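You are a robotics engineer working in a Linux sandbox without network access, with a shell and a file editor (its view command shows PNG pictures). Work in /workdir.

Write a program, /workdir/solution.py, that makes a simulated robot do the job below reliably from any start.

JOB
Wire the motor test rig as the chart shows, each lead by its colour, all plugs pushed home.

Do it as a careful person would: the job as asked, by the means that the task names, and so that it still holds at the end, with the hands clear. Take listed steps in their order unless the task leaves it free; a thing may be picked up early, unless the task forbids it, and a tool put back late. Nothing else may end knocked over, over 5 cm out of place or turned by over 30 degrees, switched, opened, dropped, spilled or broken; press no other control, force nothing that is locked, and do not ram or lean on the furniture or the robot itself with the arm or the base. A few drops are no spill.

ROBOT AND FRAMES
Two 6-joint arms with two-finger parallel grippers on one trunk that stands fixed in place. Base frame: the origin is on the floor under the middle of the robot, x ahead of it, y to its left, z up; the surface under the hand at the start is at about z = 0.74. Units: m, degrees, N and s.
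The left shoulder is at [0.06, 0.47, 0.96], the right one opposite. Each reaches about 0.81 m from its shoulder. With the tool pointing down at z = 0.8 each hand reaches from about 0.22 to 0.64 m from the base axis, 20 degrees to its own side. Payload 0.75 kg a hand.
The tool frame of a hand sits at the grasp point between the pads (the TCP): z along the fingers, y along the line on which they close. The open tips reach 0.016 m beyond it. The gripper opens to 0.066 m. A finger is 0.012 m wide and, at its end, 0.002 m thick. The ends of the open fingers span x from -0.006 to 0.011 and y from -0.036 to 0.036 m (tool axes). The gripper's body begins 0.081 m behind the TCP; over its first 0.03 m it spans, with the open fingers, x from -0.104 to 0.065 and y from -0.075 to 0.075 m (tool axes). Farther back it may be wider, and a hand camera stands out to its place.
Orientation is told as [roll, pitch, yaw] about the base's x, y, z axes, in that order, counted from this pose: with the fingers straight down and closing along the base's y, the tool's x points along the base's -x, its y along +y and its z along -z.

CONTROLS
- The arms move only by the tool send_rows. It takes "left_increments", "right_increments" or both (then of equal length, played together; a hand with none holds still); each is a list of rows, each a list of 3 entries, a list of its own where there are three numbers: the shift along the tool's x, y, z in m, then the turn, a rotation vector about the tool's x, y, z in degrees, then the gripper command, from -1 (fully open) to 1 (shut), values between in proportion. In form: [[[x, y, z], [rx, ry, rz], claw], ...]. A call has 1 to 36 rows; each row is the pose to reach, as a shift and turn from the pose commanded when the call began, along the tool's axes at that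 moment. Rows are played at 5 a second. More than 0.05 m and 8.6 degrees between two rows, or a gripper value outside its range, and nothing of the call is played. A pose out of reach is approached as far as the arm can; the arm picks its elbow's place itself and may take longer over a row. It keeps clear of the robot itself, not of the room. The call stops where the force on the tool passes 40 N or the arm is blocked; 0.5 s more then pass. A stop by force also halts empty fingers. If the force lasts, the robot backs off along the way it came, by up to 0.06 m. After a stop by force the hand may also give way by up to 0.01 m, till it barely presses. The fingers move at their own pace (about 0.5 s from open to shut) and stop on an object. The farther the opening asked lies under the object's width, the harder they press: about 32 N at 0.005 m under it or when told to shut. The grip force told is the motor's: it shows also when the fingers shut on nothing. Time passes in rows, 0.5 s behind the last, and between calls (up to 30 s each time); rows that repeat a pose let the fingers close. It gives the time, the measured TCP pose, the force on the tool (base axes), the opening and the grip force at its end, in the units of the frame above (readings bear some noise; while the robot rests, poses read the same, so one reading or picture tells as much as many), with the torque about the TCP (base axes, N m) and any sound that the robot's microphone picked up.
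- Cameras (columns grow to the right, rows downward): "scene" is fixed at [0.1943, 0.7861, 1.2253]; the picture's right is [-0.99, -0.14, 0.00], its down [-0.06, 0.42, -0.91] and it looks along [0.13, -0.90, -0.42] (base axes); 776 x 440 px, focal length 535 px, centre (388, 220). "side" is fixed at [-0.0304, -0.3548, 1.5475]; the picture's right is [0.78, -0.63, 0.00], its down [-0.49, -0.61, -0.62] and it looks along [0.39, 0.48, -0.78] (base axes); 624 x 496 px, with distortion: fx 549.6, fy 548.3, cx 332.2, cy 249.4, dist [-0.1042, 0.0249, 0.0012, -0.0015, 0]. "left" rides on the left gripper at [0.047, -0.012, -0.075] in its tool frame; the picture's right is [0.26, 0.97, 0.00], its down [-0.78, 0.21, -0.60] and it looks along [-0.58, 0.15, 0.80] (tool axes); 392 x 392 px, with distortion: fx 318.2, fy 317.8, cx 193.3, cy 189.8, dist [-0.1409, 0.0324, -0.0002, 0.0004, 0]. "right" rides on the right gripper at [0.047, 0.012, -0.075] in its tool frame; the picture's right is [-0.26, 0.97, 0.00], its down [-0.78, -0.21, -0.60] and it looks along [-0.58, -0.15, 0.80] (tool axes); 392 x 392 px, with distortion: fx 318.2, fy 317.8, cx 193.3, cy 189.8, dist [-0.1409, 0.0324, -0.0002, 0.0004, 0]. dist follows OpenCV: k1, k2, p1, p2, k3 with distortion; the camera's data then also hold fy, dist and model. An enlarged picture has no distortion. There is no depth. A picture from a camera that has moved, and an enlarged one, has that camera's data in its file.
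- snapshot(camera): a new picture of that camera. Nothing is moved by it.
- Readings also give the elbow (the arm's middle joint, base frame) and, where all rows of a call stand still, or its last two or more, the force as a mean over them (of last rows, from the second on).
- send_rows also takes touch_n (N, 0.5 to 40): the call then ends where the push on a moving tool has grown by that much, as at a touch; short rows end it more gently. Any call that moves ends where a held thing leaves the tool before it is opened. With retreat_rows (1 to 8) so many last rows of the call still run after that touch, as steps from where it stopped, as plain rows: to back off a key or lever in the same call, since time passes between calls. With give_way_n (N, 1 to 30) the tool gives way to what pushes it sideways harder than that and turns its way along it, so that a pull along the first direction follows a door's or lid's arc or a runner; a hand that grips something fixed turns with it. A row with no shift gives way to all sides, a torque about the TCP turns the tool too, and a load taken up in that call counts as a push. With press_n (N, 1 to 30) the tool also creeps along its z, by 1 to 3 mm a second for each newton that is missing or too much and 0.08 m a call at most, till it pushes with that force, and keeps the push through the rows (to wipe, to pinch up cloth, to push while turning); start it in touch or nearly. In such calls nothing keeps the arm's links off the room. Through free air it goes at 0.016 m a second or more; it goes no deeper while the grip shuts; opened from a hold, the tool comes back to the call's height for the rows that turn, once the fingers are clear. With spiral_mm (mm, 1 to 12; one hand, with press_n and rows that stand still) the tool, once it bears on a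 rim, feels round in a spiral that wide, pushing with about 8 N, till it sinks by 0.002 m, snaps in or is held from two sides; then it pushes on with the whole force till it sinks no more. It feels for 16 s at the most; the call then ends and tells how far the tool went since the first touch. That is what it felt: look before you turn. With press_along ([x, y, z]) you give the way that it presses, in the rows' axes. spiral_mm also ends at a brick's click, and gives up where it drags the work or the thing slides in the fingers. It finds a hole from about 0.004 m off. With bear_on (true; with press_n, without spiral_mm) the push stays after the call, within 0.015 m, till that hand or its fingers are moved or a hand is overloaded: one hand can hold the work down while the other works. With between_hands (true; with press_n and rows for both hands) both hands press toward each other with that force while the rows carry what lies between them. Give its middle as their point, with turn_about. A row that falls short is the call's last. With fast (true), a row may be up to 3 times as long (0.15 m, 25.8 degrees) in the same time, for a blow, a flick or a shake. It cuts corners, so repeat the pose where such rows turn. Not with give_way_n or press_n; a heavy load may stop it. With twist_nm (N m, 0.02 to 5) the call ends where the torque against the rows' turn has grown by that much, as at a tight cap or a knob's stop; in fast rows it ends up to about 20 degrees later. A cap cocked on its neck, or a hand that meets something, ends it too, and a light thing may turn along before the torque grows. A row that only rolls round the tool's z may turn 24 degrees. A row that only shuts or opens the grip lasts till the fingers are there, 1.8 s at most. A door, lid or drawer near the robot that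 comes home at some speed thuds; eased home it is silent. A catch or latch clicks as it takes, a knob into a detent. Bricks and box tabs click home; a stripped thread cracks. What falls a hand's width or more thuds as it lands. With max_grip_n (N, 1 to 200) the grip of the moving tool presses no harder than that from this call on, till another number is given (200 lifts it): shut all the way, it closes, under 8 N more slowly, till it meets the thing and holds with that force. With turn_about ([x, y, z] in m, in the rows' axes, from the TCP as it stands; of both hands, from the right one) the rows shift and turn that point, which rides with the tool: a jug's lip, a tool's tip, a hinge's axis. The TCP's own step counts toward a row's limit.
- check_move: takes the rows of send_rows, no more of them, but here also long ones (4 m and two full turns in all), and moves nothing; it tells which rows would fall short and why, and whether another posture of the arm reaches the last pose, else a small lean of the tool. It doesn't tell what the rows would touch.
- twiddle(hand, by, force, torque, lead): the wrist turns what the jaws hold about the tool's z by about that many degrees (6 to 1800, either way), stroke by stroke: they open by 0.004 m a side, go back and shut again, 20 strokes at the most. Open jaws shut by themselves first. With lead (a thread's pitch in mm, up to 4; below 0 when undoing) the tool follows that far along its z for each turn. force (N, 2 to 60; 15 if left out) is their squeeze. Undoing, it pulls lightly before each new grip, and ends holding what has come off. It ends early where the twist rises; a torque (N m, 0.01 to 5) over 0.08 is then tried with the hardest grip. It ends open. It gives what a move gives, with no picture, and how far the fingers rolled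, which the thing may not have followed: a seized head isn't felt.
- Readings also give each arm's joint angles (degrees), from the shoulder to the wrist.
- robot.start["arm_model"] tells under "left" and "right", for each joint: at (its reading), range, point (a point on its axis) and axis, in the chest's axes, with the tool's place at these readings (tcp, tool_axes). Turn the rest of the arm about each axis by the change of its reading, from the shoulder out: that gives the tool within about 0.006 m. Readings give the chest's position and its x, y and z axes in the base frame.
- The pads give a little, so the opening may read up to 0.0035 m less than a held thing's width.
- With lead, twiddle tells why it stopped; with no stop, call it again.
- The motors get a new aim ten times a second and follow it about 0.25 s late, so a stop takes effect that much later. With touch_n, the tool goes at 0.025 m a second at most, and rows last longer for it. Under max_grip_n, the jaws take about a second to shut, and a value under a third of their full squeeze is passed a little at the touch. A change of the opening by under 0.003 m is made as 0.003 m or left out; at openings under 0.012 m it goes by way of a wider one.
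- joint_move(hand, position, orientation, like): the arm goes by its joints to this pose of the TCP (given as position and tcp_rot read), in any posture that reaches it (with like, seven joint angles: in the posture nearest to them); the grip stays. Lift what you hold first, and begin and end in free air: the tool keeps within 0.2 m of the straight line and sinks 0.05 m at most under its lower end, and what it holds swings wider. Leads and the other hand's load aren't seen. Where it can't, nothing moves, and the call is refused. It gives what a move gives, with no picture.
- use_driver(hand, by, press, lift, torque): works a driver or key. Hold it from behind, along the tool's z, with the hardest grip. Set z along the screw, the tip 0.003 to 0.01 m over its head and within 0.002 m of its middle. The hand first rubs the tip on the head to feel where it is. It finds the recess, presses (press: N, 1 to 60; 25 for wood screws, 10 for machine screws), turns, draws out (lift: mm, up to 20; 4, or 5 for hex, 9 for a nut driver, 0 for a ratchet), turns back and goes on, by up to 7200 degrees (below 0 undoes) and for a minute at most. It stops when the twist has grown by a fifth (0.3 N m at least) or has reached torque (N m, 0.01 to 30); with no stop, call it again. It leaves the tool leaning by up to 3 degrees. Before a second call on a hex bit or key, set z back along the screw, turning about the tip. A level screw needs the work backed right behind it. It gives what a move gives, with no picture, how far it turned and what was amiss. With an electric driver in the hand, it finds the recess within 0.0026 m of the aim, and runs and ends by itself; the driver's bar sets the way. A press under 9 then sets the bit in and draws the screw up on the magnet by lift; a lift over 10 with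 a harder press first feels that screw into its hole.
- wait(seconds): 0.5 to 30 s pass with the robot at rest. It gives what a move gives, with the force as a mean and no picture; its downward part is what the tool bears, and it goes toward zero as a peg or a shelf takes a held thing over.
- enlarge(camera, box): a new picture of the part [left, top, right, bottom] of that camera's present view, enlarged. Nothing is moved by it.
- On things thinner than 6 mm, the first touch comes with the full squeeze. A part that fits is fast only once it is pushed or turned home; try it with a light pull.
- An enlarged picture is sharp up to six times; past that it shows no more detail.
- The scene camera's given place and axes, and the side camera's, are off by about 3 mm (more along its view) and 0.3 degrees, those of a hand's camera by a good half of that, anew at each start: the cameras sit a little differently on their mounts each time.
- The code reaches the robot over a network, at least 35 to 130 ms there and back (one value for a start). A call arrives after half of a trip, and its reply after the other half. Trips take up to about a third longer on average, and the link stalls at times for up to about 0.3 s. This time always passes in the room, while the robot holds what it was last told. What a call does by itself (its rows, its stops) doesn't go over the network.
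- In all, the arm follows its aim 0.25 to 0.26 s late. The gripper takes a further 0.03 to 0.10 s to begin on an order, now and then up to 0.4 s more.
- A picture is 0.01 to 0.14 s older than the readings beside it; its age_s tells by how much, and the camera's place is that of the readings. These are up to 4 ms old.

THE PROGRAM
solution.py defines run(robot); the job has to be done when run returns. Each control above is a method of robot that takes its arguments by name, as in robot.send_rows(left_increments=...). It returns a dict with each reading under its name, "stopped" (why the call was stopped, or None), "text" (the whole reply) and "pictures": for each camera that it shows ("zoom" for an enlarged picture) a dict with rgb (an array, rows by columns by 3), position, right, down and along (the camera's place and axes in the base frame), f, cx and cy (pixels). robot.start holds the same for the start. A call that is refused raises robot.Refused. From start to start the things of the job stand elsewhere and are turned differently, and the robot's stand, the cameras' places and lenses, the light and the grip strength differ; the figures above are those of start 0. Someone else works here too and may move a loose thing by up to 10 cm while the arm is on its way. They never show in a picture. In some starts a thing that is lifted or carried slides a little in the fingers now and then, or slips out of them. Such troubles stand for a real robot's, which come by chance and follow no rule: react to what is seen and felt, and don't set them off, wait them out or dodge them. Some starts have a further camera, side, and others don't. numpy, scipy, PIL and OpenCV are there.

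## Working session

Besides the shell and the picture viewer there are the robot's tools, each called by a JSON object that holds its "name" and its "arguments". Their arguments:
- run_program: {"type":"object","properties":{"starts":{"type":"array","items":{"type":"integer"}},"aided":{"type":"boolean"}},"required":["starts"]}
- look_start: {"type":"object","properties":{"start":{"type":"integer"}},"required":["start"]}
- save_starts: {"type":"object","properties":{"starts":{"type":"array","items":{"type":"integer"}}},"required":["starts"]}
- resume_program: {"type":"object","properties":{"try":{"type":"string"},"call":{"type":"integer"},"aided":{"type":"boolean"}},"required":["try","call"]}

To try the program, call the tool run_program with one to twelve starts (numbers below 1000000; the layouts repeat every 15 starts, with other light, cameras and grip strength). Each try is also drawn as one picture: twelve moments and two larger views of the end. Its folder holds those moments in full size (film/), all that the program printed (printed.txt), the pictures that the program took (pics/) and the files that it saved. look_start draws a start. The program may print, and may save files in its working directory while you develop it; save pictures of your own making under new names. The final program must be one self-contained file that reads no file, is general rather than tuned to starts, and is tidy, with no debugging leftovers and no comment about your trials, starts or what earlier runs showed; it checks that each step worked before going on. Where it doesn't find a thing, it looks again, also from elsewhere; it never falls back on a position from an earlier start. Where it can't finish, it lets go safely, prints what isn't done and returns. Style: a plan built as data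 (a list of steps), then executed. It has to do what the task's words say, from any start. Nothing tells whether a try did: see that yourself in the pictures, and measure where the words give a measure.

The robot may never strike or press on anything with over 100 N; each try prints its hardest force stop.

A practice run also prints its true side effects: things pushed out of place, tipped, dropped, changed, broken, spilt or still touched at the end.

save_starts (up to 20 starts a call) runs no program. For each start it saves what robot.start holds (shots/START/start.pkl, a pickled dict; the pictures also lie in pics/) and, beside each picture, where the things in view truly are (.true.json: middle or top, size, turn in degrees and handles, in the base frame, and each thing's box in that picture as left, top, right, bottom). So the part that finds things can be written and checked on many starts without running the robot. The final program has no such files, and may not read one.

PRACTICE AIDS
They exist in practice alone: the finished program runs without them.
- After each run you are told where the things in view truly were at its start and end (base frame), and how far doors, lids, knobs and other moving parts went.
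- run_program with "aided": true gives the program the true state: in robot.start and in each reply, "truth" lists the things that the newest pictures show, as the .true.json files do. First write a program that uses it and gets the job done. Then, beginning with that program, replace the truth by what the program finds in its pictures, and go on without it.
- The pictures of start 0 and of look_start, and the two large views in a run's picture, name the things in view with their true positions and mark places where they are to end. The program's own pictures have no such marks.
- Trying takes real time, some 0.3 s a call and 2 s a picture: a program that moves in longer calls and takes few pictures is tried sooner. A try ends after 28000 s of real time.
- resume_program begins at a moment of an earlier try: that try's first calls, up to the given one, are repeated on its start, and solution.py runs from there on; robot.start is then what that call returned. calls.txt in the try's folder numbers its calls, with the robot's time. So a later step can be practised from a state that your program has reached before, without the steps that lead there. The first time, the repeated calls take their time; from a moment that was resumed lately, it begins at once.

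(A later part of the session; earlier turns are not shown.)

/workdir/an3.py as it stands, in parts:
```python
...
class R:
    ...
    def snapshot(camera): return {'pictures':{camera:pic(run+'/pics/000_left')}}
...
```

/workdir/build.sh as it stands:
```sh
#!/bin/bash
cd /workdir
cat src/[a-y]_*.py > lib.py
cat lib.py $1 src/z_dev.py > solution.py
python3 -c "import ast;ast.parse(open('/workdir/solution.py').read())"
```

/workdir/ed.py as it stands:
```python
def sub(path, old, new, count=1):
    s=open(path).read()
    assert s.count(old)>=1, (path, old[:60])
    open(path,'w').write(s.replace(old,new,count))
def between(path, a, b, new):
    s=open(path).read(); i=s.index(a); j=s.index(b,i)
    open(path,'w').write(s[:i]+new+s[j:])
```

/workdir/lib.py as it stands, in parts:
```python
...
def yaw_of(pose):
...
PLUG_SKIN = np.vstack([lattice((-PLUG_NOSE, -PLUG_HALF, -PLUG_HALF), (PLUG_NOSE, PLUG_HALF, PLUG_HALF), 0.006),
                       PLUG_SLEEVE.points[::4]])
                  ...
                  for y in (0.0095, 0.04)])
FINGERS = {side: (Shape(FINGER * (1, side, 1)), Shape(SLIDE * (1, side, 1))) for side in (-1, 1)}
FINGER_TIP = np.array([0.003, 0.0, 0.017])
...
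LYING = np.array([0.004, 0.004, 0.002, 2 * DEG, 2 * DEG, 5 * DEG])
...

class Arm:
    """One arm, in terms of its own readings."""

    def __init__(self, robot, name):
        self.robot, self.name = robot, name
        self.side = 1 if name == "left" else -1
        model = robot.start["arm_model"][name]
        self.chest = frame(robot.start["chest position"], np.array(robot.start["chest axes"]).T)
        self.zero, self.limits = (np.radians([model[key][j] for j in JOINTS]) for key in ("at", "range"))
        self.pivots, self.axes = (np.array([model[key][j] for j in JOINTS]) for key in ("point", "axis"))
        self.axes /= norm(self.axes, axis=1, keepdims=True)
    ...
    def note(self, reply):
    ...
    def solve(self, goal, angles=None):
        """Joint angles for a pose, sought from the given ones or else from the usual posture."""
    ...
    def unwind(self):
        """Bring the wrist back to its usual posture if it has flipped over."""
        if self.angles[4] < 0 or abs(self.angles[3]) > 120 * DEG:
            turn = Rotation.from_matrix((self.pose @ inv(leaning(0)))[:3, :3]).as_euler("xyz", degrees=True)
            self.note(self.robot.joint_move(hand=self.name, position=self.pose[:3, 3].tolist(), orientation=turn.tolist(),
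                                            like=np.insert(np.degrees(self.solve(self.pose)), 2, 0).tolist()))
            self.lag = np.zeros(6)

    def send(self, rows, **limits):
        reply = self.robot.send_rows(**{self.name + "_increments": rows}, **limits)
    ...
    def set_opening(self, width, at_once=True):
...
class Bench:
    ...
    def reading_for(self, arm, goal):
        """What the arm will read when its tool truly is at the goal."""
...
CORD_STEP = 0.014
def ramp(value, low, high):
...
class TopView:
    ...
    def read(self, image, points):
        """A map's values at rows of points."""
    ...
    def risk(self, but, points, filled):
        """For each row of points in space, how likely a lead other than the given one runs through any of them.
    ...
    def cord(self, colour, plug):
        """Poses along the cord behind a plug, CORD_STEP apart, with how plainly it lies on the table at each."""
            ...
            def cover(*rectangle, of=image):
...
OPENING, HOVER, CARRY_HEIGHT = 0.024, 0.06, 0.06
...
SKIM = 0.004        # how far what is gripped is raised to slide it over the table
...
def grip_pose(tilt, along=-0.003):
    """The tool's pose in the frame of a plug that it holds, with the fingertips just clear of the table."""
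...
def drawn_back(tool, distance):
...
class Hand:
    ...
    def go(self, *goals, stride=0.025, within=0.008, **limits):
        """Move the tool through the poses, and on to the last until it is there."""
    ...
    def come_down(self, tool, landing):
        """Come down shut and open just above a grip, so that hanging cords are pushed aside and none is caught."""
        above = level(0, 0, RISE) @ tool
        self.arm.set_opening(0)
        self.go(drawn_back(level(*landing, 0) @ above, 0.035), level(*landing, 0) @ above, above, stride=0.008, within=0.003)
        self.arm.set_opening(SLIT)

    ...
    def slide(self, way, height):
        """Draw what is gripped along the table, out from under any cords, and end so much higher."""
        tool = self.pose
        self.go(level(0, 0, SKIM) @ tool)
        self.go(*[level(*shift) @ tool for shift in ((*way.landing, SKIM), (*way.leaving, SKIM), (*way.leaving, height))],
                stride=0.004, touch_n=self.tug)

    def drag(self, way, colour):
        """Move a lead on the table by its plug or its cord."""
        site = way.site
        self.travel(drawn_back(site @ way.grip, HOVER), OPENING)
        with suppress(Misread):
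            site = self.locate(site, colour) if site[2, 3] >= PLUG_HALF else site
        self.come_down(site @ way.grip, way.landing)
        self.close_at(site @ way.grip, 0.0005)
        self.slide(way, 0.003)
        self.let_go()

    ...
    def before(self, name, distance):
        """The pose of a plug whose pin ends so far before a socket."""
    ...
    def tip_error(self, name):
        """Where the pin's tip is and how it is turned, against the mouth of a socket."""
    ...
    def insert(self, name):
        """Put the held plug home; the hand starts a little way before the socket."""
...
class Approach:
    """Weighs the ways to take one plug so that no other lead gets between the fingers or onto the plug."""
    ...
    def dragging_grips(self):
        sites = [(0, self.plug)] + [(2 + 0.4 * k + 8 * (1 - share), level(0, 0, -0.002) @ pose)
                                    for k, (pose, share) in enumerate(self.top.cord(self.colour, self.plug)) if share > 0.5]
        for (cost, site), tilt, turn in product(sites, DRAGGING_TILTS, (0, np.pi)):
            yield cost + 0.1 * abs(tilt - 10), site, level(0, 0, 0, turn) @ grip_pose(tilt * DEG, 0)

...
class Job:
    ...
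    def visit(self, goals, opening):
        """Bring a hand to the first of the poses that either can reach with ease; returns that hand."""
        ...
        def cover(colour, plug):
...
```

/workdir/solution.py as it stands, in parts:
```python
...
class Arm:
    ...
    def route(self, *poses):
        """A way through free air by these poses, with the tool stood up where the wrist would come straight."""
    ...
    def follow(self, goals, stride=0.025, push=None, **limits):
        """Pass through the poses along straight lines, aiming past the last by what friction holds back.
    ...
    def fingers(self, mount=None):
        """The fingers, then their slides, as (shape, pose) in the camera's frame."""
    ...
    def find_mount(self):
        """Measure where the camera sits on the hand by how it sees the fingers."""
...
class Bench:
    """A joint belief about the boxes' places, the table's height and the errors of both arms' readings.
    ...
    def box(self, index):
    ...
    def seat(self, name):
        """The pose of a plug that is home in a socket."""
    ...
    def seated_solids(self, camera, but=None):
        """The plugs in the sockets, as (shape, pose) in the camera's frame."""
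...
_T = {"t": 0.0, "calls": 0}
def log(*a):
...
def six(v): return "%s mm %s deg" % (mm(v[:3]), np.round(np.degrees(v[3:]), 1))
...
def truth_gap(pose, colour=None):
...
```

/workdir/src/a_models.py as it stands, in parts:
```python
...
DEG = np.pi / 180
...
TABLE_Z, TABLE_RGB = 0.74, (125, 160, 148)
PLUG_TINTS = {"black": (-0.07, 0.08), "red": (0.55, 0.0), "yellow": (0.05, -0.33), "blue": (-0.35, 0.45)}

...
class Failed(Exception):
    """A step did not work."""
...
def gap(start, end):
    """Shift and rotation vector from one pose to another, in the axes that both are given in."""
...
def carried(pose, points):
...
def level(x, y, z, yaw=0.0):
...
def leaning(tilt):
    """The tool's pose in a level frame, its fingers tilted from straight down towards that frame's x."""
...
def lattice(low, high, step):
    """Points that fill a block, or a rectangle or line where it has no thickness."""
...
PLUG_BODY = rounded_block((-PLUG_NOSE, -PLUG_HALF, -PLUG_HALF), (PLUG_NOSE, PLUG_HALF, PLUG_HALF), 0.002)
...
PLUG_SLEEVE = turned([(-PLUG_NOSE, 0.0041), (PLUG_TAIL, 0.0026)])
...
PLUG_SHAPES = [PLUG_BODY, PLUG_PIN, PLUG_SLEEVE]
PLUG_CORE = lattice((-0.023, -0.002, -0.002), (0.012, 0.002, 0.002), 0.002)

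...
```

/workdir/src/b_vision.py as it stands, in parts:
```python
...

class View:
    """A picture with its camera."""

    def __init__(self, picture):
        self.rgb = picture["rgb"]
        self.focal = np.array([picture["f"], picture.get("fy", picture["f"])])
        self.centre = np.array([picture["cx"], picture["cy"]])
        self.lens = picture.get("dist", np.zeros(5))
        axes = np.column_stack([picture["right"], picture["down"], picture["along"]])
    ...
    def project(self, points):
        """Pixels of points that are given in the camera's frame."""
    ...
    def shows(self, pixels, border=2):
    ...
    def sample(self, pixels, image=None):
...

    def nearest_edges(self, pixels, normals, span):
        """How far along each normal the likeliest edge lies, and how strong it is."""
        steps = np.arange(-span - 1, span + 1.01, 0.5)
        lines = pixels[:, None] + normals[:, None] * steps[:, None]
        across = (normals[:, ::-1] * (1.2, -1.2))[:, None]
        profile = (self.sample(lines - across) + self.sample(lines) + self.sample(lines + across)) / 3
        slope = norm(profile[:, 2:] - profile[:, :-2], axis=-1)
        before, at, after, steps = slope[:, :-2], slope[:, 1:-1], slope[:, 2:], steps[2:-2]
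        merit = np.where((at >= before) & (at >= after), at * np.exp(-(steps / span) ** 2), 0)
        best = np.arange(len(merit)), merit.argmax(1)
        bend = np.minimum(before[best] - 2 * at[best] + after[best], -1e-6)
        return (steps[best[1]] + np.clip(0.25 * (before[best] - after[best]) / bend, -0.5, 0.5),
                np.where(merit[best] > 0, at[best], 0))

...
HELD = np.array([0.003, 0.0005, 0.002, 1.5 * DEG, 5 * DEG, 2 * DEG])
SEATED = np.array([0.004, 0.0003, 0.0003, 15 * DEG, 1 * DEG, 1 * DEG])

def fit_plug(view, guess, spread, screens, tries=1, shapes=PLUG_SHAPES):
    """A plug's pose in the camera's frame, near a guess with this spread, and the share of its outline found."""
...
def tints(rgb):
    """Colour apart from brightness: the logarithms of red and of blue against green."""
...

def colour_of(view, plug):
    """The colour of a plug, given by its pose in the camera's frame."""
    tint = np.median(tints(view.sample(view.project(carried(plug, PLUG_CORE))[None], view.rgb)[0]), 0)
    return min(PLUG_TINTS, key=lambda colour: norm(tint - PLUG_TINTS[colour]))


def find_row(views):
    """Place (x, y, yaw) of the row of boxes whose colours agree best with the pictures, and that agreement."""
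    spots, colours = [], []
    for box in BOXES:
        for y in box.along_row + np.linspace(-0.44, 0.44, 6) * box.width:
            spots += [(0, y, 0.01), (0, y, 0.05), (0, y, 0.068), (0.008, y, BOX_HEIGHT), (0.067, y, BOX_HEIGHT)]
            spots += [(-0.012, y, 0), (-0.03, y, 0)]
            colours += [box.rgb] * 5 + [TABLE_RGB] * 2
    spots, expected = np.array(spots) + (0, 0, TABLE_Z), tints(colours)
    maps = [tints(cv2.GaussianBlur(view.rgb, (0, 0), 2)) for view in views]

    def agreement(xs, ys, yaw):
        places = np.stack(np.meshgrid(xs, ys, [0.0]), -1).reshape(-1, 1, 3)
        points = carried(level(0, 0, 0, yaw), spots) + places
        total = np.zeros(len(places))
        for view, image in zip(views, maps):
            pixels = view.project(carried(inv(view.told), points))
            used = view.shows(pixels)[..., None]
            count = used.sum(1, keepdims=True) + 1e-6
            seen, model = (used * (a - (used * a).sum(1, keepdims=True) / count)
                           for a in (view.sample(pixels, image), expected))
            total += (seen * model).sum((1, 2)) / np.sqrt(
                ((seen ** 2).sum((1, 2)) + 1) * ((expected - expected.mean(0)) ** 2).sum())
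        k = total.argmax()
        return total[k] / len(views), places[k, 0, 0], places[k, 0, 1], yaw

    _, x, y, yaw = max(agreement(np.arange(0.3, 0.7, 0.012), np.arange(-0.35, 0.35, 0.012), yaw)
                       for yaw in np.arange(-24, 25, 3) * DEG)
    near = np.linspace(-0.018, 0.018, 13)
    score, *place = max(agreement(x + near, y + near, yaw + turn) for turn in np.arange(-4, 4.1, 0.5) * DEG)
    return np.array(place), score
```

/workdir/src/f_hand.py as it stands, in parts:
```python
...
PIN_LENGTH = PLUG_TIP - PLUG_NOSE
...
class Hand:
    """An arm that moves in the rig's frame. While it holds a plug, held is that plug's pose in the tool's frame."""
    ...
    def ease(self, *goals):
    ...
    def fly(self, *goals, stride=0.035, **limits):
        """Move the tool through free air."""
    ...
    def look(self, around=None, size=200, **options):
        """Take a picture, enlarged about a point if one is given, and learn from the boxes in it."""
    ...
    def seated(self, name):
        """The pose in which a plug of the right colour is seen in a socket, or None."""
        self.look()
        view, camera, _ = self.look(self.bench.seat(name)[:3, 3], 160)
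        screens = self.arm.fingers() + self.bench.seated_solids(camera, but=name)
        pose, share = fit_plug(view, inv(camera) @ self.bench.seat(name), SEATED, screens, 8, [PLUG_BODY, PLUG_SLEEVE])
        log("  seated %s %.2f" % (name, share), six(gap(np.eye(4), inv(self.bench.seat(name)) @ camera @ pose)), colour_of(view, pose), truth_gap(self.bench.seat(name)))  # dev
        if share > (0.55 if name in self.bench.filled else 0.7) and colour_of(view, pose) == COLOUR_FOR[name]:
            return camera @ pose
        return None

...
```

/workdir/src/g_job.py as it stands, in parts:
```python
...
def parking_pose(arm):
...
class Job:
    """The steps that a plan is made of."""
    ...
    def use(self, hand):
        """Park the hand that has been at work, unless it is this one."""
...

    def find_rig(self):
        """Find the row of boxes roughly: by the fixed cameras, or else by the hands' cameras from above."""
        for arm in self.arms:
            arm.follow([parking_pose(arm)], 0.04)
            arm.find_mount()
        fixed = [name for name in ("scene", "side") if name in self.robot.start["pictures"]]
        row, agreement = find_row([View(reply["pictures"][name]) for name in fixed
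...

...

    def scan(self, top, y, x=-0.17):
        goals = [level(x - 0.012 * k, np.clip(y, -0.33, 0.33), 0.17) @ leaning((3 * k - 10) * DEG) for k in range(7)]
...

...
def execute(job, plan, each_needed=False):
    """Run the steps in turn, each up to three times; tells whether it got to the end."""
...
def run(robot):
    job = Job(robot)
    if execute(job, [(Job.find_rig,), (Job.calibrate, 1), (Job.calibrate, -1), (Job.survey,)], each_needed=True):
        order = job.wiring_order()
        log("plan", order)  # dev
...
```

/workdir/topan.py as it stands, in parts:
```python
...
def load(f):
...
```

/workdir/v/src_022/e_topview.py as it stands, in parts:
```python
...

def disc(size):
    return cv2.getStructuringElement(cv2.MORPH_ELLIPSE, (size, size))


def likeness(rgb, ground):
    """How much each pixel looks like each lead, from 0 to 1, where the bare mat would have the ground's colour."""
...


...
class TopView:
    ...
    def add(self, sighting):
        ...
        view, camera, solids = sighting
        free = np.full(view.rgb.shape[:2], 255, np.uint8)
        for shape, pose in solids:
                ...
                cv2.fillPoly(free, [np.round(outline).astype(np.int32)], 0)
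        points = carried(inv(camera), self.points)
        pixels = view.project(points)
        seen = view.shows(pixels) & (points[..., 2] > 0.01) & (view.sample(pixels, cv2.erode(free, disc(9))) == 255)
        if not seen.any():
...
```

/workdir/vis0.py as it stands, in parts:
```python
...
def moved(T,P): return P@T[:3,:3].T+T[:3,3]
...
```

```bash
cd /workdir && cat > e2.py <<'E'
from ed import *
sub('src/a_models.py','PLUG_TINTS = {"black": (-0.07, 0.08), "red": (0.55, 0.0), "yellow": (0.05, -0.33), "blue": (-0.35, 0.45)}',
 'PLUG_TINTS = {"black": (-0.09, 0.07), "red": (0.7, -0.05), "yellow": (0.1, -0.6), "blue": (-0.45, 0.5)}')
sub('src/a_models.py','PLUG_CORE = lattice((-0.023, -0.002, -0.002), (0.012, 0.002, 0.002), 0.002)','PLUG_CORE = lattice((-0.013, -0.004, -0.004), (0.013, 0.004, 0.004), 0.002)')
between('src/b_vision.py','def colour_of(','def find_row','''def colour_of(view, plug):
    """The colour of a plug at a pose in the camera's frame, by its darker half, which is free of glare."""
    rgb = view.sample(view.project(carried(plug, PLUG_CORE))[None], view.rgb)[0]
    darker = tints(rgb[rgb.min(1) <= np.median(rgb.min(1))])
    nearest = np.array(list(PLUG_TINTS))[norm(darker[:, None] - list(PLUG_TINTS.values()), axis=2).argmin(1)]
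    return max(PLUG_TINTS, key=lambda colour: np.sum(nearest == colour) * (0.3 if colour == "black" else 1))


''')
sub('src/b_vision.py','SEATED = np.array([0.004, 0.0003, 0.0003, 15 * DEG, 1 * DEG, 1 * DEG])','SEATED = np.array([0.001, 0.0003, 0.0003, 15 * DEG, 1.5 * DEG, 1 * DEG])')
sub('src/b_vision.py','np.arange(0.3, 0.7, 0.012)','np.arange(0.3, 0.62, 0.012)')
f='src/f_hand.py'
between(f,'        screens = self.arm.fingers() + self.bench.seated_solids(camera, but=name)','        if share > (0.55','''        seat, pose, share = inv(camera) @ self.bench.seat(name), None, -1.0
        screens = self.arm.fingers() + self.bench.seated_solids(camera, but=name)
        for out in np.arange(0.0005, PIN_LENGTH, 0.0025):
            other, found = fit_plug(view, seat @ level(-out, 0, 0), SEATED, screens, 2, [PLUG_BODY, PLUG_SLEEVE])
            if found > share + 0.04:
                pose, share = other, found
        log("  seated %s %.2f" % (name, share), six(gap(np.eye(4), inv(seat) @ pose)), colour_of(view, pose), truth_gap(self.bench.seat(name)))  # dev
''')
sub(f,'(0.55 if name in self.bench.filled else 0.7)','(0.5 if name in self.bench.filled else 0.65)')
g='src/g_job.py'
between(g,'    def find_rig(self','    def scan(self','''    def fixed_views(self):
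        names = [name for name in ("scene", "side") if name in self.robot.start["pictures"]]
        return [View(reply["pictures"][name]) for name in names
                for reply in (self.robot.start, self.robot.snapshot(camera=name))]

    def hand_views(self):
        views = []
        for arm in self.arms:
            for y in (0.22, 0.06):
                arm.follow(arm.route(arm.pose, level(0.29, y * arm.side, 0.98) @ leaning(18 * DEG)), 0.035)
                views.append(arm.look())
            arm.follow(arm.route(arm.pose, parking_pose(arm)), 0.035)
        return views

    def find_rig(self, cameras):
        """Find the row of boxes roughly, by the "fixed" cameras or by those on the "hands"."""
        for arm in self.arms:
            arm.follow([parking_pose(arm)], 0.04)
            arm.find_mount()
        row, agreement = find_row(self.fixed_views() if cameras == "fixed" else self.hand_views())
        log("row", row, agreement, [arm.mount_found for arm in self.arms])  # dev
        if agreement < 0.2:
            raise Failed("the rig is not to be seen")
        self.bench = Bench(self.arms, row)
        self.hands = [Hand(arm, self.bench) for arm in self.arms]
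        _T["bench"] = self.bench  # dev

    def calibrate(self, side):
        """Let a hand look at the boxes, from low down only once it has seen them, to learn its arm's errors."""
        hand, own, good = self.use(self.hands[side < 0]), 1 - side, 0
        for index, back, y, z, tilt, yaw in ((own, 0.14, 0, 0.13, 25, 0), (own, 0.09, -0.02, 0.07, 30, 0),
                                             (1, 0.15, 0.09, 0.12, 30, -10), (1, 0.11, 0.04, 0.07, 33, 0)):
            if z < 0.1 and not good:
                continue
            goal = self.bench.box(index) @ level(-back, y * side, z, yaw * side * DEG) @ leaning(tilt * DEG)
            while hand.ease(goal) < 0 and goal[1, 3] * side < 0.2 and index == 1:
                goal = level(0, 0.02 * side, 0) @ goal
            hand.fly(goal)
            if not hand.arm.mount_found:
                hand.arm.find_mount()
            hand.look(tries=12, needed=0.62 if good else 0.75)
            good += hand.sighted
        if good < 2:
            raise Failed("the %s hand does not see the boxes" % hand.arm.name)

''')
sub(g,'''    if execute(job, [(Job.find_rig,), (Job.calibrate, 1), (Job.calibrate, -1), (Job.survey,)], each_needed=True):
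''','''    openings = [[(Job.find_rig, cameras), (Job.calibrate, 1), (Job.calibrate, -1), (Job.survey,)]
                for cameras in ("fixed", "hands")]
    if any(execute(job, plan, each_needed=True) for plan in openings):
''')
E
python3 e2.py && ./build.sh /dev/null && python3 - <<'E'
from ed import *
sub('solution.py','''    openings = [[''','''    execute(job, [(Job.find_rig, "fixed"), (Job.find_rig, "hands"), (Job.calibrate, 1), (Job.calibrate, -1), (Job.park,)], True); return
    openings = [[''')
E
```

```text
(no output)
```

{"name": "run_program", "arguments": {"starts": [1,14,2,12,10], "aided": true}}

```text
start 1: the program ran to its end; ended at 54 s after 38 calls; force stops 0; side effects: none; picture: runs/024_start1/film.png
truly, at the start (base frame, m): black test lead middle [0.334, 0.25, 0.743]; black banana plug middle [0.432, 0.256, 0.746], turned -101.0 degrees; black banana plug middle [0.422, 0.205, 0.746], turned -101.0 degrees; red test lead middle [0.318, 0.4, 0.743]; red banana plug middle [0.416, 0.386, 0.746], turned -113.0 degrees; red banana plug middle [0.395, 0.338, 0.746], turned -113.0 degrees; yellow test lead middle [0.242, -0.057, 0.743]; yellow banana plug middle [0.317, 0.007, 0.746], turned -65.0 degrees; yellow banana plug middle [0.339, -0.04, 0.746], turned -65.0 degrees; blue test lead middle [0.252, 0.111, 0.743]; blue banana plug middle [0.344, 0.147, 0.746], turned -84.0 degrees; blue banana plug middle [0.349, 0.095, 0.746], turned -84.0 degrees; wiring chart middle [0.645, 0.065, 0.873], turned -89.0 degrees; blue resistor block middle [0.362, -0.348, 0.765], turned -90.0 degrees; transistor block middle [0.432, -0.348, 0.766], turned -90.0 degrees
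truly, at the end (base frame, m): black test lead middle [0.334, 0.25, 0.743]; black banana plug middle [0.432, 0.256, 0.746], turned -101.0 degrees; black banana plug middle [0.422, 0.205, 0.746], turned -101.0 degrees; red test lead middle [0.318, 0.4, 0.743]; red banana plug middle [0.416, 0.386, 0.746], turned -113.0 degrees; red banana plug middle [0.395, 0.338, 0.746], turned -113.0 degrees; yellow test lead middle [0.242, -0.057, 0.743]; yellow banana plug middle [0.317, 0.007, 0.746], turned -65.0 degrees; yellow banana plug middle [0.339, -0.04, 0.746], turned -65.0 degrees; blue test lead middle [0.252, 0.111, 0.743]; blue banana plug middle [0.344, 0.147, 0.746], turned -84.0 degrees; blue banana plug middle [0.349, 0.095, 0.746], turned -84.0 degrees; capacitor block middle [0.362, -0.4, 0.766], turned -90.0 degrees; blue resistor block middle [0.362, -0.348, 0.765], turned -90.0 degrees; lamp block middle [0.362, -0.452, 0.768], turned -90.0 degrees; block holder middle [0.397, -0.4, 0.748], turned -90.0 degrees

start 14: the program ran to its end; ended at 51 s after 38 calls; force stops 0; side effects: none; picture: runs/024_start14/film.png
truly, at the start (base frame, m): black test lead middle [0.312, 0.008, 0.743]; black banana plug middle [0.41, 0.0, 0.746], turned -110.0 degrees; black banana plug middle [0.393, -0.049, 0.746], turned -110.0 degrees; red test lead middle [0.31, 0.118, 0.743]; red banana plug middle [0.409, 0.117, 0.746], turned -106.0 degrees; red banana plug middle [0.394, 0.067, 0.746], turned -106.0 degrees; yellow test lead middle [0.344, -0.313, 0.743]; yellow banana plug middle [0.44, -0.289, 0.746], turned -91.0 degrees; yellow banana plug middle [0.439, -0.341, 0.746], turned -91.0 degrees; blue test lead middle [0.311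, -0.149, 0.743]; blue banana plug middle [0.401, -0.109, 0.746], turned -82.0 degrees; blue banana plug middle [0.409, -0.161, 0.746], turned -82.0 degrees
truly, at the end (base frame, m): black test lead middle [0.312, 0.008, 0.743]; black banana plug middle [0.41, 0.0, 0.746], turned -110.0 degrees; black banana plug middle [0.393, -0.049, 0.746], turned -110.0 degrees; red test lead middle [0.31, 0.118, 0.743]; red banana plug middle [0.409, 0.117, 0.746], turned -106.0 degrees; red banana plug middle [0.394, 0.067, 0.746], turned -106.0 degrees; yellow test lead middle [0.344, -0.313, 0.743]; yellow banana plug middle [0.44, -0.289, 0.746], turned -91.0 degrees; yellow banana plug middle [0.439, -0.341, 0.746], turned -91.0 degrees; blue test lead middle [0.311, -0.149, 0.743]; blue banana plug middle [0.401, -0.109, 0.746], turned -82.0 degrees; blue banana plug middle [0.409, -0.161, 0.746], turned -82.0 degrees; blue resistor block middle [0.412, -0.548, 0.765], turned -90.0 degrees; capacitor block middle [0.412, -0.6, 0.766], turned -90.0 degrees; transistor block middle [0.482, -0.548, 0.766], turned -90.0 degrees; block holder middle [0.447, -0.6, 0.748], turned -90.0 degrees

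start 2: the program ran to its end; ended at 63 s after 38 calls; force stops 0; side effects: none; picture: runs/024_start2/film.png
truly, at the start (base frame, m): black test lead middle [0.388, 0.095, 0.743]; black banana plug middle [0.486, 0.105, 0.746], turned -99.0 degrees; black banana plug middle [0.478, 0.054, 0.746], turned -99.0 degrees; red test lead middle [0.378, 0.244, 0.743]; red banana plug middle [0.475, 0.263, 0.746], turned -94.0 degrees; red banana plug middle [0.471, 0.211, 0.746], turned -94.0 degrees; yellow test lead middle [0.306, -0.243, 0.743]; yellow banana plug middle [0.383, -0.18, 0.746], turned -66.0 degrees; yellow banana plug middle [0.404, -0.228, 0.746], turned -66.0 degrees; blue test lead middle [0.354, -0.058, 0.743]; blue banana plug middle [0.428, 0.007, 0.746], turned -64.0 degrees; blue banana plug middle [0.451, -0.04, 0.746], turned -64.0 degrees; wiring chart middle [0.716, 0.032, 0.873], turned -87.0 degrees
truly, at the end (base frame, m): black test lead middle [0.388, 0.095, 0.743]; black banana plug middle [0.486, 0.105, 0.746], turned -99.0 degrees; black banana plug middle [0.478, 0.054, 0.746], turned -99.0 degrees; red test lead middle [0.378, 0.244, 0.743]; red banana plug middle [0.475, 0.263, 0.746], turned -94.0 degrees; red banana plug middle [0.471, 0.211, 0.746], turned -94.0 degrees; yellow test lead middle [0.306, -0.243, 0.743]; yellow banana plug middle [0.383, -0.18, 0.746], turned -66.0 degrees; yellow banana plug middle [0.404, -0.228, 0.746], turned -66.0 degrees; blue test lead middle [0.354, -0.058, 0.743]; blue banana plug middle [0.428, 0.007, 0.746], turned -64.0 degrees; blue banana plug middle [0.451, -0.04, 0.746], turned -64.0 degrees; blue resistor block middle [0.412, -0.498, 0.765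], turned -90.0 degrees; capacitor block middle [0.412, -0.55, 0.766], turned -90.0 degrees; transistor block middle [0.482, -0.498, 0.766], turned -90.0 degrees; block holder middle [0.447, -0.55, 0.748], turned -90.0 degrees
Step calibrate 1: the left hand does not see the boxes.
Step calibrate 1: the left hand does not see the boxes.
Step calibrate 1: the left hand does not see the boxes.

start 12: the program ran to its end; ended at 53 s after 38 calls; force stops 0; side effects: none; picture: runs/024_start12/film.png
truly, at the start (base frame, m): black test lead middle [0.297, 0.144, 0.743]; black banana plug middle [0.377, 0.2, 0.746], turned -72.0 degrees; black banana plug middle [0.395, 0.152, 0.746], turned -70.0 degrees; red test lead middle [0.248, 0.226, 0.743]; red banana plug middle [0.319, 0.294, 0.746], turned -61.0 degrees; red banana plug middle [0.344, 0.249, 0.746], turned -61.0 degrees; yellow test lead middle [0.284, -0.079, 0.743]; yellow banana plug middle [0.378, -0.05, 0.746], turned -88.0 degrees; yellow banana plug middle [0.38, -0.102, 0.746], turned -88.0 degrees; blue test lead middle [0.282, 0.125, 0.745]; blue banana plug middle [0.379, 0.086, 0.746], turned -125.0 degrees; blue banana plug middle [0.339, 0.051, 0.746], turned -121.0 degrees; wiring chart middle [0.663, 0.12, 0.873], turned -90.0 degrees
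truly, at the end (base frame, m): black test lead middle [0.297, 0.144, 0.743]; black banana plug middle [0.377, 0.2, 0.746], turned -72.0 degrees; black banana plug middle [0.395, 0.152, 0.746], turned -70.0 degrees; red test lead middle [0.248, 0.226, 0.743]; red banana plug middle [0.319, 0.294, 0.746], turned -61.0 degrees; red banana plug middle [0.344, 0.249, 0.746], turned -61.0 degrees; yellow test lead middle [0.284, -0.079, 0.743]; yellow banana plug middle [0.378, -0.05, 0.746], turned -88.0 degrees; yellow banana plug middle [0.38, -0.102, 0.746], turned -88.0 degrees; blue test lead middle [0.282, 0.125, 0.745]; blue banana plug middle [0.379, 0.086, 0.746], turned -125.0 degrees; blue banana plug middle [0.339, 0.051, 0.746], turned -121.0 degrees; blue resistor block middle [0.362, -0.398, 0.765], turned -90.0 degrees; capacitor block middle [0.362, -0.45, 0.766], turned -90.0 degrees; lamp block middle [0.362, -0.502, 0.768], turned -90.0 degrees; transistor block middle [0.432, -0.398, 0.766], turned -90.0 degrees

start 10: the program ran to its end; ended at 64 s after 48 calls; force stops 0; side effects: none; picture: runs/024_start10/film.png
truly, at the start (base frame, m): black test lead middle [0.363, -0.048, 0.743]; black banana plug middle [0.422, 0.03, 0.746], turned -52.0 degrees; black banana plug middle [0.454, -0.011, 0.746], turned -52.0 degrees; red test lead middle [0.311, 0.178, 0.743]; red banana plug middle [0.41, 0.175, 0.746], turned -108.0 degrees; red banana plug middle [0.394, 0.125, 0.746], turned -108.0 degrees; yellow test lead middle [0.387, -0.222, 0.744]; yellow banana plug middle [0.485, -0.241, 0.746], turned -114.0 degrees; yellow banana plug middle [0.464, -0.281, 0.746], turned -114.0 degrees; blue test lead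 middle [0.381, -0.193, 0.745]; blue banana plug middle [0.435, -0.119, 0.746], turned -61.0 degrees; blue banana plug middle [0.486, -0.164, 0.746], turned -62.0 degrees
truly, at the end (base frame, m): black test lead middle [0.363, -0.048, 0.743]; black banana plug middle [0.422, 0.03, 0.746], turned -52.0 degrees; black banana plug middle [0.454, -0.011, 0.746], turned -52.0 degrees; red test lead middle [0.311, 0.178, 0.743]; red banana plug middle [0.41, 0.175, 0.746], turned -108.0 degrees; red banana plug middle [0.394, 0.125, 0.746], turned -108.0 degrees; yellow test lead middle [0.387, -0.222, 0.744]; yellow banana plug middle [0.485, -0.241, 0.746], turned -114.0 degrees; yellow banana plug middle [0.464, -0.281, 0.746], turned -114.0 degrees; blue test lead middle [0.381, -0.193, 0.745]; blue banana plug middle [0.435, -0.119, 0.746], turned -61.0 degrees; blue banana plug middle [0.486, -0.164, 0.746], turned -62.0 degrees; blue resistor block middle [0.412, -0.498, 0.765], turned -90.0 degrees; capacitor block middle [0.412, -0.55, 0.766], turned -90.0 degrees; transistor block middle [0.482, -0.498, 0.766], turned -90.0 degrees; lamp block middle [0.412, -0.602, 0.768], turned -90.0 degrees
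Step find_rig hands: the rig is not to be seen.
Step find_rig hands: the rig is not to be seen.
Step find_rig hands: the rig is not to be seen.
```

```bash
cd /workdir && for s in 1 14 2 12 10; do grep -h "row \[" runs/024_start$s/dev.txt | head -2 | sed 's/  */ /g' | cut -c1-50 | tr '\n' ' '; echo; done; python3 - <<'E'
import cv2,glob,numpy as np
ims=[]
for r in ('2','10'):
    fs=sorted(f for f in glob.glob('/workdir/runs/024_start%s/pics/*.png'%r) if ('left' in f.split('/')[-1] or 'right' in f.split('/')[-1]) and '000_' not in f)
    ims.append(np.hstack([cv2.imread(f) for f in fs[4:8]]))
cv2.imwrite('/workdir/v/a.png',np.vstack(ims))
E
```

```text
[ 6 6s] row [ 0.468 0.142 -0.0175] 0.7357279276040 [ 20 26s] row [ 0.45 0.154 -0.1309] 0.252679956739 
[ 6 5s] row [ 0.519 -0.062 0. ] 0.5521318722301306 [ 20 24s] row [ 0.522 -0.071 -0.0175] 0.2710482873 
[ 6 5s] row [ 0.525 -0.014 -0.0436] 0.687851747582 [ 20 24s] row [ 0.576 -0.002 -0.4538] 0.2807203192 
[ 6 5s] row [0.471 0.088 0.0087] 0.727760198647951 [ 20 25s] row [ 0.471 0.079 -0.0175] 0.31230017636 
[ 6 5s] row [ 0.516 -0.005 0.0087] 0.5825539389085 [ 20 26s] row [ 0.498 -0.014 0.096] 0.183989491298 
```

View /workdir/v/a.png

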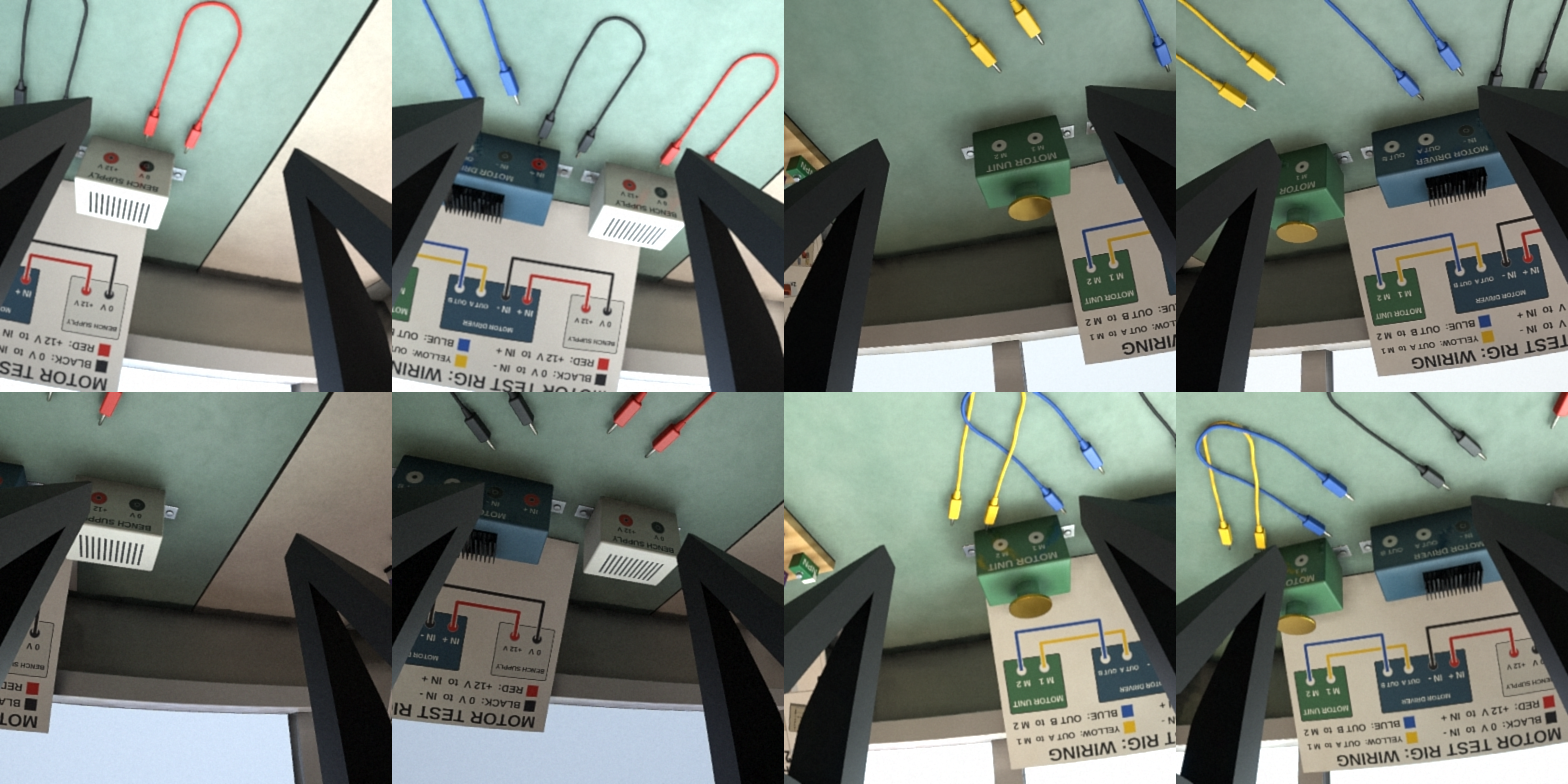

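```bash
cd /workdir && cat > e2.py <<'E'
from ed import *
b='src/b_vision.py'
sub(b,'''    def nearest_edges(self''','''    def clear_of(self, solids):
        """A mask of the pixels that none of the (shape, pose) solids hides."""
        free = np.ones(self.rgb.shape[:2], np.float32)
        for shape, pose in solids:
            outline = self.project(carried(pose, self.outline(shape, pose)[0]))
            if len(outline):
                cv2.fillPoly(free, [np.round(outline).astype(np.int32)], 0)
        return cv2.erode(free, disc(9))

    def nearest_edges(self''')
sub(b,'''class View:''','''def disc(size):
    return cv2.getStructuringElement(cv2.MORPH_ELLIPSE, (size, size))


class View:''')
t='src/e_topview.py'
between(t,'def disc(size)','def likeness','')
between(t,'        free = np.full(view.rgb','        points = carried(inv(camera), self.points)','')
sub(t,'(view.sample(pixels, cv2.erode(free, disc(9))) == 255)','(view.sample(pixels, view.clear_of(solids)) > 0.99)')
sub(b,'''def find_row(views):
    """Place (x, y, yaw) of the row of boxes whose colours agree best with the pictures, and that agreement."""''','''def find_row(views):
    """Place (x, y, yaw) of the row of boxes whose colours agree best with the pictures, and that agreement.

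    Each view comes with the solids that hide a part of it.
    """''')
sub(b,'''    maps = [tints(cv2.GaussianBlur(view.rgb, (0, 0), 2)) for view in views]''','''    maps = [(view, tints(cv2.GaussianBlur(view.rgb, (0, 0), 2)), view.clear_of(solids)) for view, solids in views]''')
sub(b,'for view, image in zip(views, maps):','for view, image, free in maps:')
sub(b,'used = view.shows(pixels)[..., None]','used = (view.shows(pixels) * view.sample(pixels, free))[..., None]')
g='src/g_job.py'
sub(g,'return [View(reply["pictures"][name]) for name in names','return [(View(reply["pictures"][name]), []) for name in names')
sub(g,'views.append(arm.look())','views.append((arm.look(), arm.fingers()))')
E
python3 e2.py && ./build.sh /dev/null && cat > t12.py <<'E'
from seat2 import *
import json,types
for s in (1,14,2,12,10):
    run='runs/024_start%d'%s; D=pickle.load(open(run+'/log.pkl','rb'))
    r=types.SimpleNamespace(start=D['start']); arms={n:Arm(r,n) for n in('left','right')}
    fs=sorted(f for f in glob.glob(run+'/pics/*.png') if ('left' in f.split('/')[-1] or 'right' in f.split('/')[-1]) and '000_' not in f)[4:8]
    views=[(View(dict(json.load(open(f[:-4]+'.json')),rgb=cv2.imread(f)[...,::-1].copy())),arms['left' if 'left' in f else 'right'].fingers()) for f in fs]
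    print(s,find_row(views),find_row([(View(D['start']['pictures'][n]),[]) for n in ('scene','side') if n in D['start']['pictures']]))
E
python3 t12.py
```

```text
1 (array([ 0.45      ,  0.151     , -0.02617994]), np.float64(0.24281941168010235)) (array([ 0.468     ,  0.142     , -0.02617994]), np.float64(0.7823526859283447))
14 (array([ 0.522     , -0.065     , -0.03490659]), np.float64(0.24294213112443686)) (array([ 0.519, -0.059,  0.   ]), np.float64(0.7280724346637726))
2 (array([ 0.537     , -0.008     , -0.17453293]), np.float64(0.21990902163088322)) (array([ 0.525     , -0.014     , -0.04363323]), np.float64(0.7010223269462585))
12 (array([ 0.468     ,  0.079     , -0.00872665]), np.float64(0.2891915515065193)) (array([0.474, 0.094, 0.   ]), np.float64(0.7300581336021423))
10 (array([ 0.495     , -0.014     ,  0.10471976]), np.float64(0.1616192776709795)) (array([ 0.516     , -0.005     ,  0.00872665]), np.float64(0.6155638098716736))
```

```bash
cd /workdir && sed -i 's/if agreement < 0.2:/if agreement < 0.12:/' src/g_job.py && ./build.sh /dev/null && grep -v '# dev$' lib.py > /tmp/f.py; python3 undef.py /tmp/f.py; awk 'length>120{print FILENAME":"FNR": "$0}' src/[a-y]*.py | grep -v '# dev$'
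```

```text
undefined {}
once []
attr once set()
long [809, 944, 1331]
src/a_models.py:155: SLIDE = np.array([(x, y, z) for x, z in ((0.0305, -0.047), (0.0265, -0.037), (0.0, -0.04), (0.0, -0.062), (0.029, -0.062))
src/c_arm.py:10: HAND_REAR = np.array([(x, side * y, z) for x, y, z in ((0.065, 0.03, -0.085), (0.03, 0.075, -0.06)) for side in (-1, 1)])
src/c_arm.py:66:         """How far a pose is from the joints' limits, a straight elbow or wrist and the robot's base; below 0: too near."""
src/c_arm.py:88:             self.note(self.robot.joint_move(hand=self.name, position=self.pose[:3, 3].tolist(), orientation=turn.tolist(),
src/e_topview.py:28:     like["black"] = np.maximum(ramp(darker + np.minimum(red, darker), 0.27, 0.47), grey) * ramp(sum(like.values()), 0.7, 0.3)
src/e_topview.py:89:         return cv2.remap(image, ((points[..., :2] - self.CORNER) / self.CELL).astype(np.float32), None, cv2.INTER_LINEAR)
src/e_topview.py:117:                        key=lambda pose: self.share([colour], pose, -0.022, -0.004, -0.001, 0.001)) @ level(-CORD_STEP, 0, 0)
src/e_topview.py:152:             doubt = sum((norm(spots - pose[:3, 3], axis=1) < 0.02) * (np.cos(heading - yaw_of(pose)) > 0) for pose in doubted)
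src/e_topview.py:170:                 if self.read(seen, carried(blob, PLUG_SKIN)[None]).mean() > 0.7 and max(share for share, _ in fits) < 0.8:
src/f_hand.py:113:             if fit_plug(view, inv(camera) @ found @ level(0, 0, 0, np.pi), LYING, solids, tries=3)[1] > max(share + 0.1, 0.7):
src/f_hand.py:129:         self.go(drawn_back(level(*landing, 0) @ above, 0.035), level(*landing, 0) @ above, above, stride=0.008, within=0.003)
src/f_hand.py:148:         self.go(*[level(*shift) @ tool for shift in ((*way.landing, SKIM), (*way.leaving, SKIM), (*way.leaving, height))],
src/f_hand.py:224:         goal = bench.reading_for(arm, self.before(name, -self.tip_error(name)[0] - 0.001 * (force > 1)) @ inv(self.held))
src/g_job.py:33:         """What it costs that other leads may run through the points: after each shift, or on the way to it from a start."""
src/g_job.py:36:         return 25 * np.maximum(self.top.risk(self.colour, moved.reshape(len(shifts), -1, 3), self.bench.filled) - 0.2, 0)
src/g_job.py:48:                                     for k, (pose, share) in enumerate(self.top.cord(self.colour, self.plug)) if share > 0.5]
src/g_job.py:64:                 repeats = sum(norm(gap(tool, way.site @ way.grip) * (1, 1, 1, 0.1, 0.1, 0.1)) < 0.005 for way in self.tried)
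src/g_job.py:83:         """Where to lift the plug, or where to drag it so that it lies free, neither near the boxes nor near the robot."""
src/g_job.py:229:             return sum(cover(first, plug) for plug in self.last_seen[later]) + 15 * travel * ((later, first) in self.crossings)
src/g_job.py:253:         approaches = [Approach(self.hands, top, colour, plug, self.lifts[colour] + self.drags[colour]) for plug in plugs]
src/g_job.py:341:             hand = self.visit([drawn_back(self.bench.seat(name) @ grip_pose(tilt * DEG), HOVER) for tilt in tilts], OPENING)
```

```bash
cd /workdir && cat > e2.py <<'E'
from ed import *
a,c,t,f,g=['src/%s.py'%n for n in('a_models','c_arm','e_topview','f_hand','g_job')]
between(a,'SLIDE = np.array','FINGERS = {','''SLIDE = np.array([(x, y, z) for y in (0.0095, 0.04)
                  for x, z in ((0.0305, -0.047), (0.0265, -0.037), (0.0, -0.04), (0.0, -0.062), (0.029, -0.062))])
''')
between(c,'HAND_REAR =','\n\nclass Arm','''HAND_REAR = np.array([(0.065, -0.03, -0.085), (0.065, 0.03, -0.085), (0.03, -0.075, -0.06), (0.03, 0.075, -0.06)])
''')
sub(c,"How far a pose is from the joints' limits, a straight elbow or wrist and the robot's base; below 0: too near.","How far a pose is from joint limits, a straight elbow or wrist and the robot's base; below 0 is too near.")
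between(c,'            self.note(self.robot.joint_move','            self.lag = np.zeros(6)\n\n    def send','''            usual = np.insert(np.degrees(self.solve(self.pose)), 2, 0)
            self.note(self.robot.joint_move(hand=self.name, position=self.pose[:3, 3].tolist(),
                                            orientation=turn.tolist(), like=usual.tolist()))
''')
sub(t,'''    like["black"] = np.maximum(ramp(darker + np.minimum(red, darker), 0.27, 0.47), grey) * ramp(sum(like.values()), 0.7, 0.3)''','''    dark = ramp(darker + np.minimum(red, darker), 0.27, 0.47)
    like["black"] = np.maximum(dark, grey) * ramp(sum(like.values()), 0.7, 0.3)''')
sub(t,'''        return cv2.remap(image, ((points[..., :2] - self.CORNER) / self.CELL).astype(np.float32), None, cv2.INTER_LINEAR)''','''        cells = (points[..., :2] - self.CORNER) / self.CELL
        return cv2.remap(image, cells.astype(np.float32), None, cv2.INTER_LINEAR)''')
sub(t,'''-0.001, 0.001)) @ level(-CORD_STEP, 0, 0)
''','''-0.001, 0.001))
            here = here @ level(-CORD_STEP, 0, 0)
''')
sub(t,'''(np.cos(heading - yaw_of(pose)) > 0) for pose in doubted)''','''(np.cos(heading - yaw_of(pose)) > 0)
                        for pose in doubted)''')
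sub(t,'''                if self.read(seen, carried(blob, PLUG_SKIN)[None]).mean() > 0.7 and max(share for share, _ in fits) < 0.8:''','''                in_view = self.read(seen, carried(blob, PLUG_SKIN)[None]).mean() > 0.7
                if in_view and max(share for share, _ in fits) < 0.8:''')
sub(f,'''            if fit_plug(view, inv(camera) @ found @ level(0, 0, 0, np.pi), LYING, solids, tries=3)[1] > max(share + 0.1, 0.7):''','''            _, other = fit_plug(view, inv(camera) @ found @ level(0, 0, 0, np.pi), LYING, solids, tries=3)
            if other > max(share + 0.1, 0.7):''')
sub(f,'''        self.arm.set_opening(0)
        self.go(drawn_back(level(*landing, 0) @ above, 0.035), level(*landing, 0) @ above, above, stride=0.008, within=0.003)''','''        beside = level(*landing, 0) @ above
        self.arm.set_opening(0)
        self.go(drawn_back(beside, 0.035), beside, above, stride=0.008, within=0.003)''')
between(f,'        tool = self.pose\n        self.go(level(0, 0, SKIM)','\n    def drag(','''        tool, shifts = self.pose, ((*way.landing, SKIM), (*way.leaving, SKIM), (*way.leaving, height))
        self.go(level(0, 0, SKIM) @ tool)
        self.go(*[level(*shift) @ tool for shift in shifts], stride=0.004, touch_n=self.tug)
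''')
sub(f,'''        goal = bench.reading_for(arm, self.before(name, -self.tip_error(name)[0] - 0.001 * (force > 1)) @ inv(self.held))''','''        depth = self.tip_error(name)[0] + 0.001 * (force > 1)
        goal = bench.reading_for(arm, self.before(name, -depth) @ inv(self.held))''')
sub(g,"What it costs that other leads may run through the points: after each shift, or on the way to it from a start.","What it costs that other leads may run through the points after each shift, or on the way from a start.")
sub(g,'''        return 25 * np.maximum(self.top.risk(self.colour, moved.reshape(len(shifts), -1, 3), self.bench.filled) - 0.2, 0)''','''        chances = self.top.risk(self.colour, moved.reshape(len(shifts), -1, 3), self.bench.filled)
        return 25 * np.maximum(chances - 0.2, 0)''')
between(g,'        sites = [(0, self.plug)]','        for (cost, site), tilt, turn','''        trail = self.top.cord(self.colour, self.plug)
        sites = [(0, self.plug)] + [(2 + 0.4 * k + 8 * (1 - share), level(0, 0, -0.002) @ pose)
                                    for k, (pose, share) in enumerate(trail) if share > 0.5]
''')
sub(g,'''(1, 1, 1, 0.1, 0.1, 0.1)) < 0.005 for way in self.tried)''','''(1, 1, 1, 0.1, 0.1, 0.1)) < 0.005
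                              for way in self.tried)''')
sub(g,"Where to lift the plug, or where to drag it so that it lies free, neither near the boxes nor near the robot.","Where to lift the plug, or where to drag it so that it lies free and near neither boxes nor robot.")
sub(g,'''            return sum(cover(first, plug) for plug in self.last_seen[later]) + 15 * travel * ((later, first) in self.crossings)''','''            drags = (later, first) in self.crossings
            return sum(cover(first, plug) for plug in self.last_seen[later]) + 15 * travel * drags''')
sub(g,'''        approaches = [Approach(self.hands, top, colour, plug, self.lifts[colour] + self.drags[colour]) for plug in plugs]''','''        tried = self.lifts[colour] + self.drags[colour]
        approaches = [Approach(self.hands, top, colour, plug, tried) for plug in plugs]''')
sub(g,'''            hand = self.visit([drawn_back(self.bench.seat(name) @ grip_pose(tilt * DEG), HOVER) for tilt in tilts], OPENING)''','''            goals = [drawn_back(self.bench.seat(name) @ grip_pose(tilt * DEG), HOVER) for tilt in tilts]
            hand = self.visit(goals, OPENING)''')
E
python3 e2.py && ./build.sh /dev/null && grep -v '# dev$' lib.py > /tmp/f.py; python3 undef.py /tmp/f.py; awk 'length>120' /tmp/f.py; cp solution.py v/solution_025.py
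```

```text
undefined {}
once []
attr once set()
long []
```

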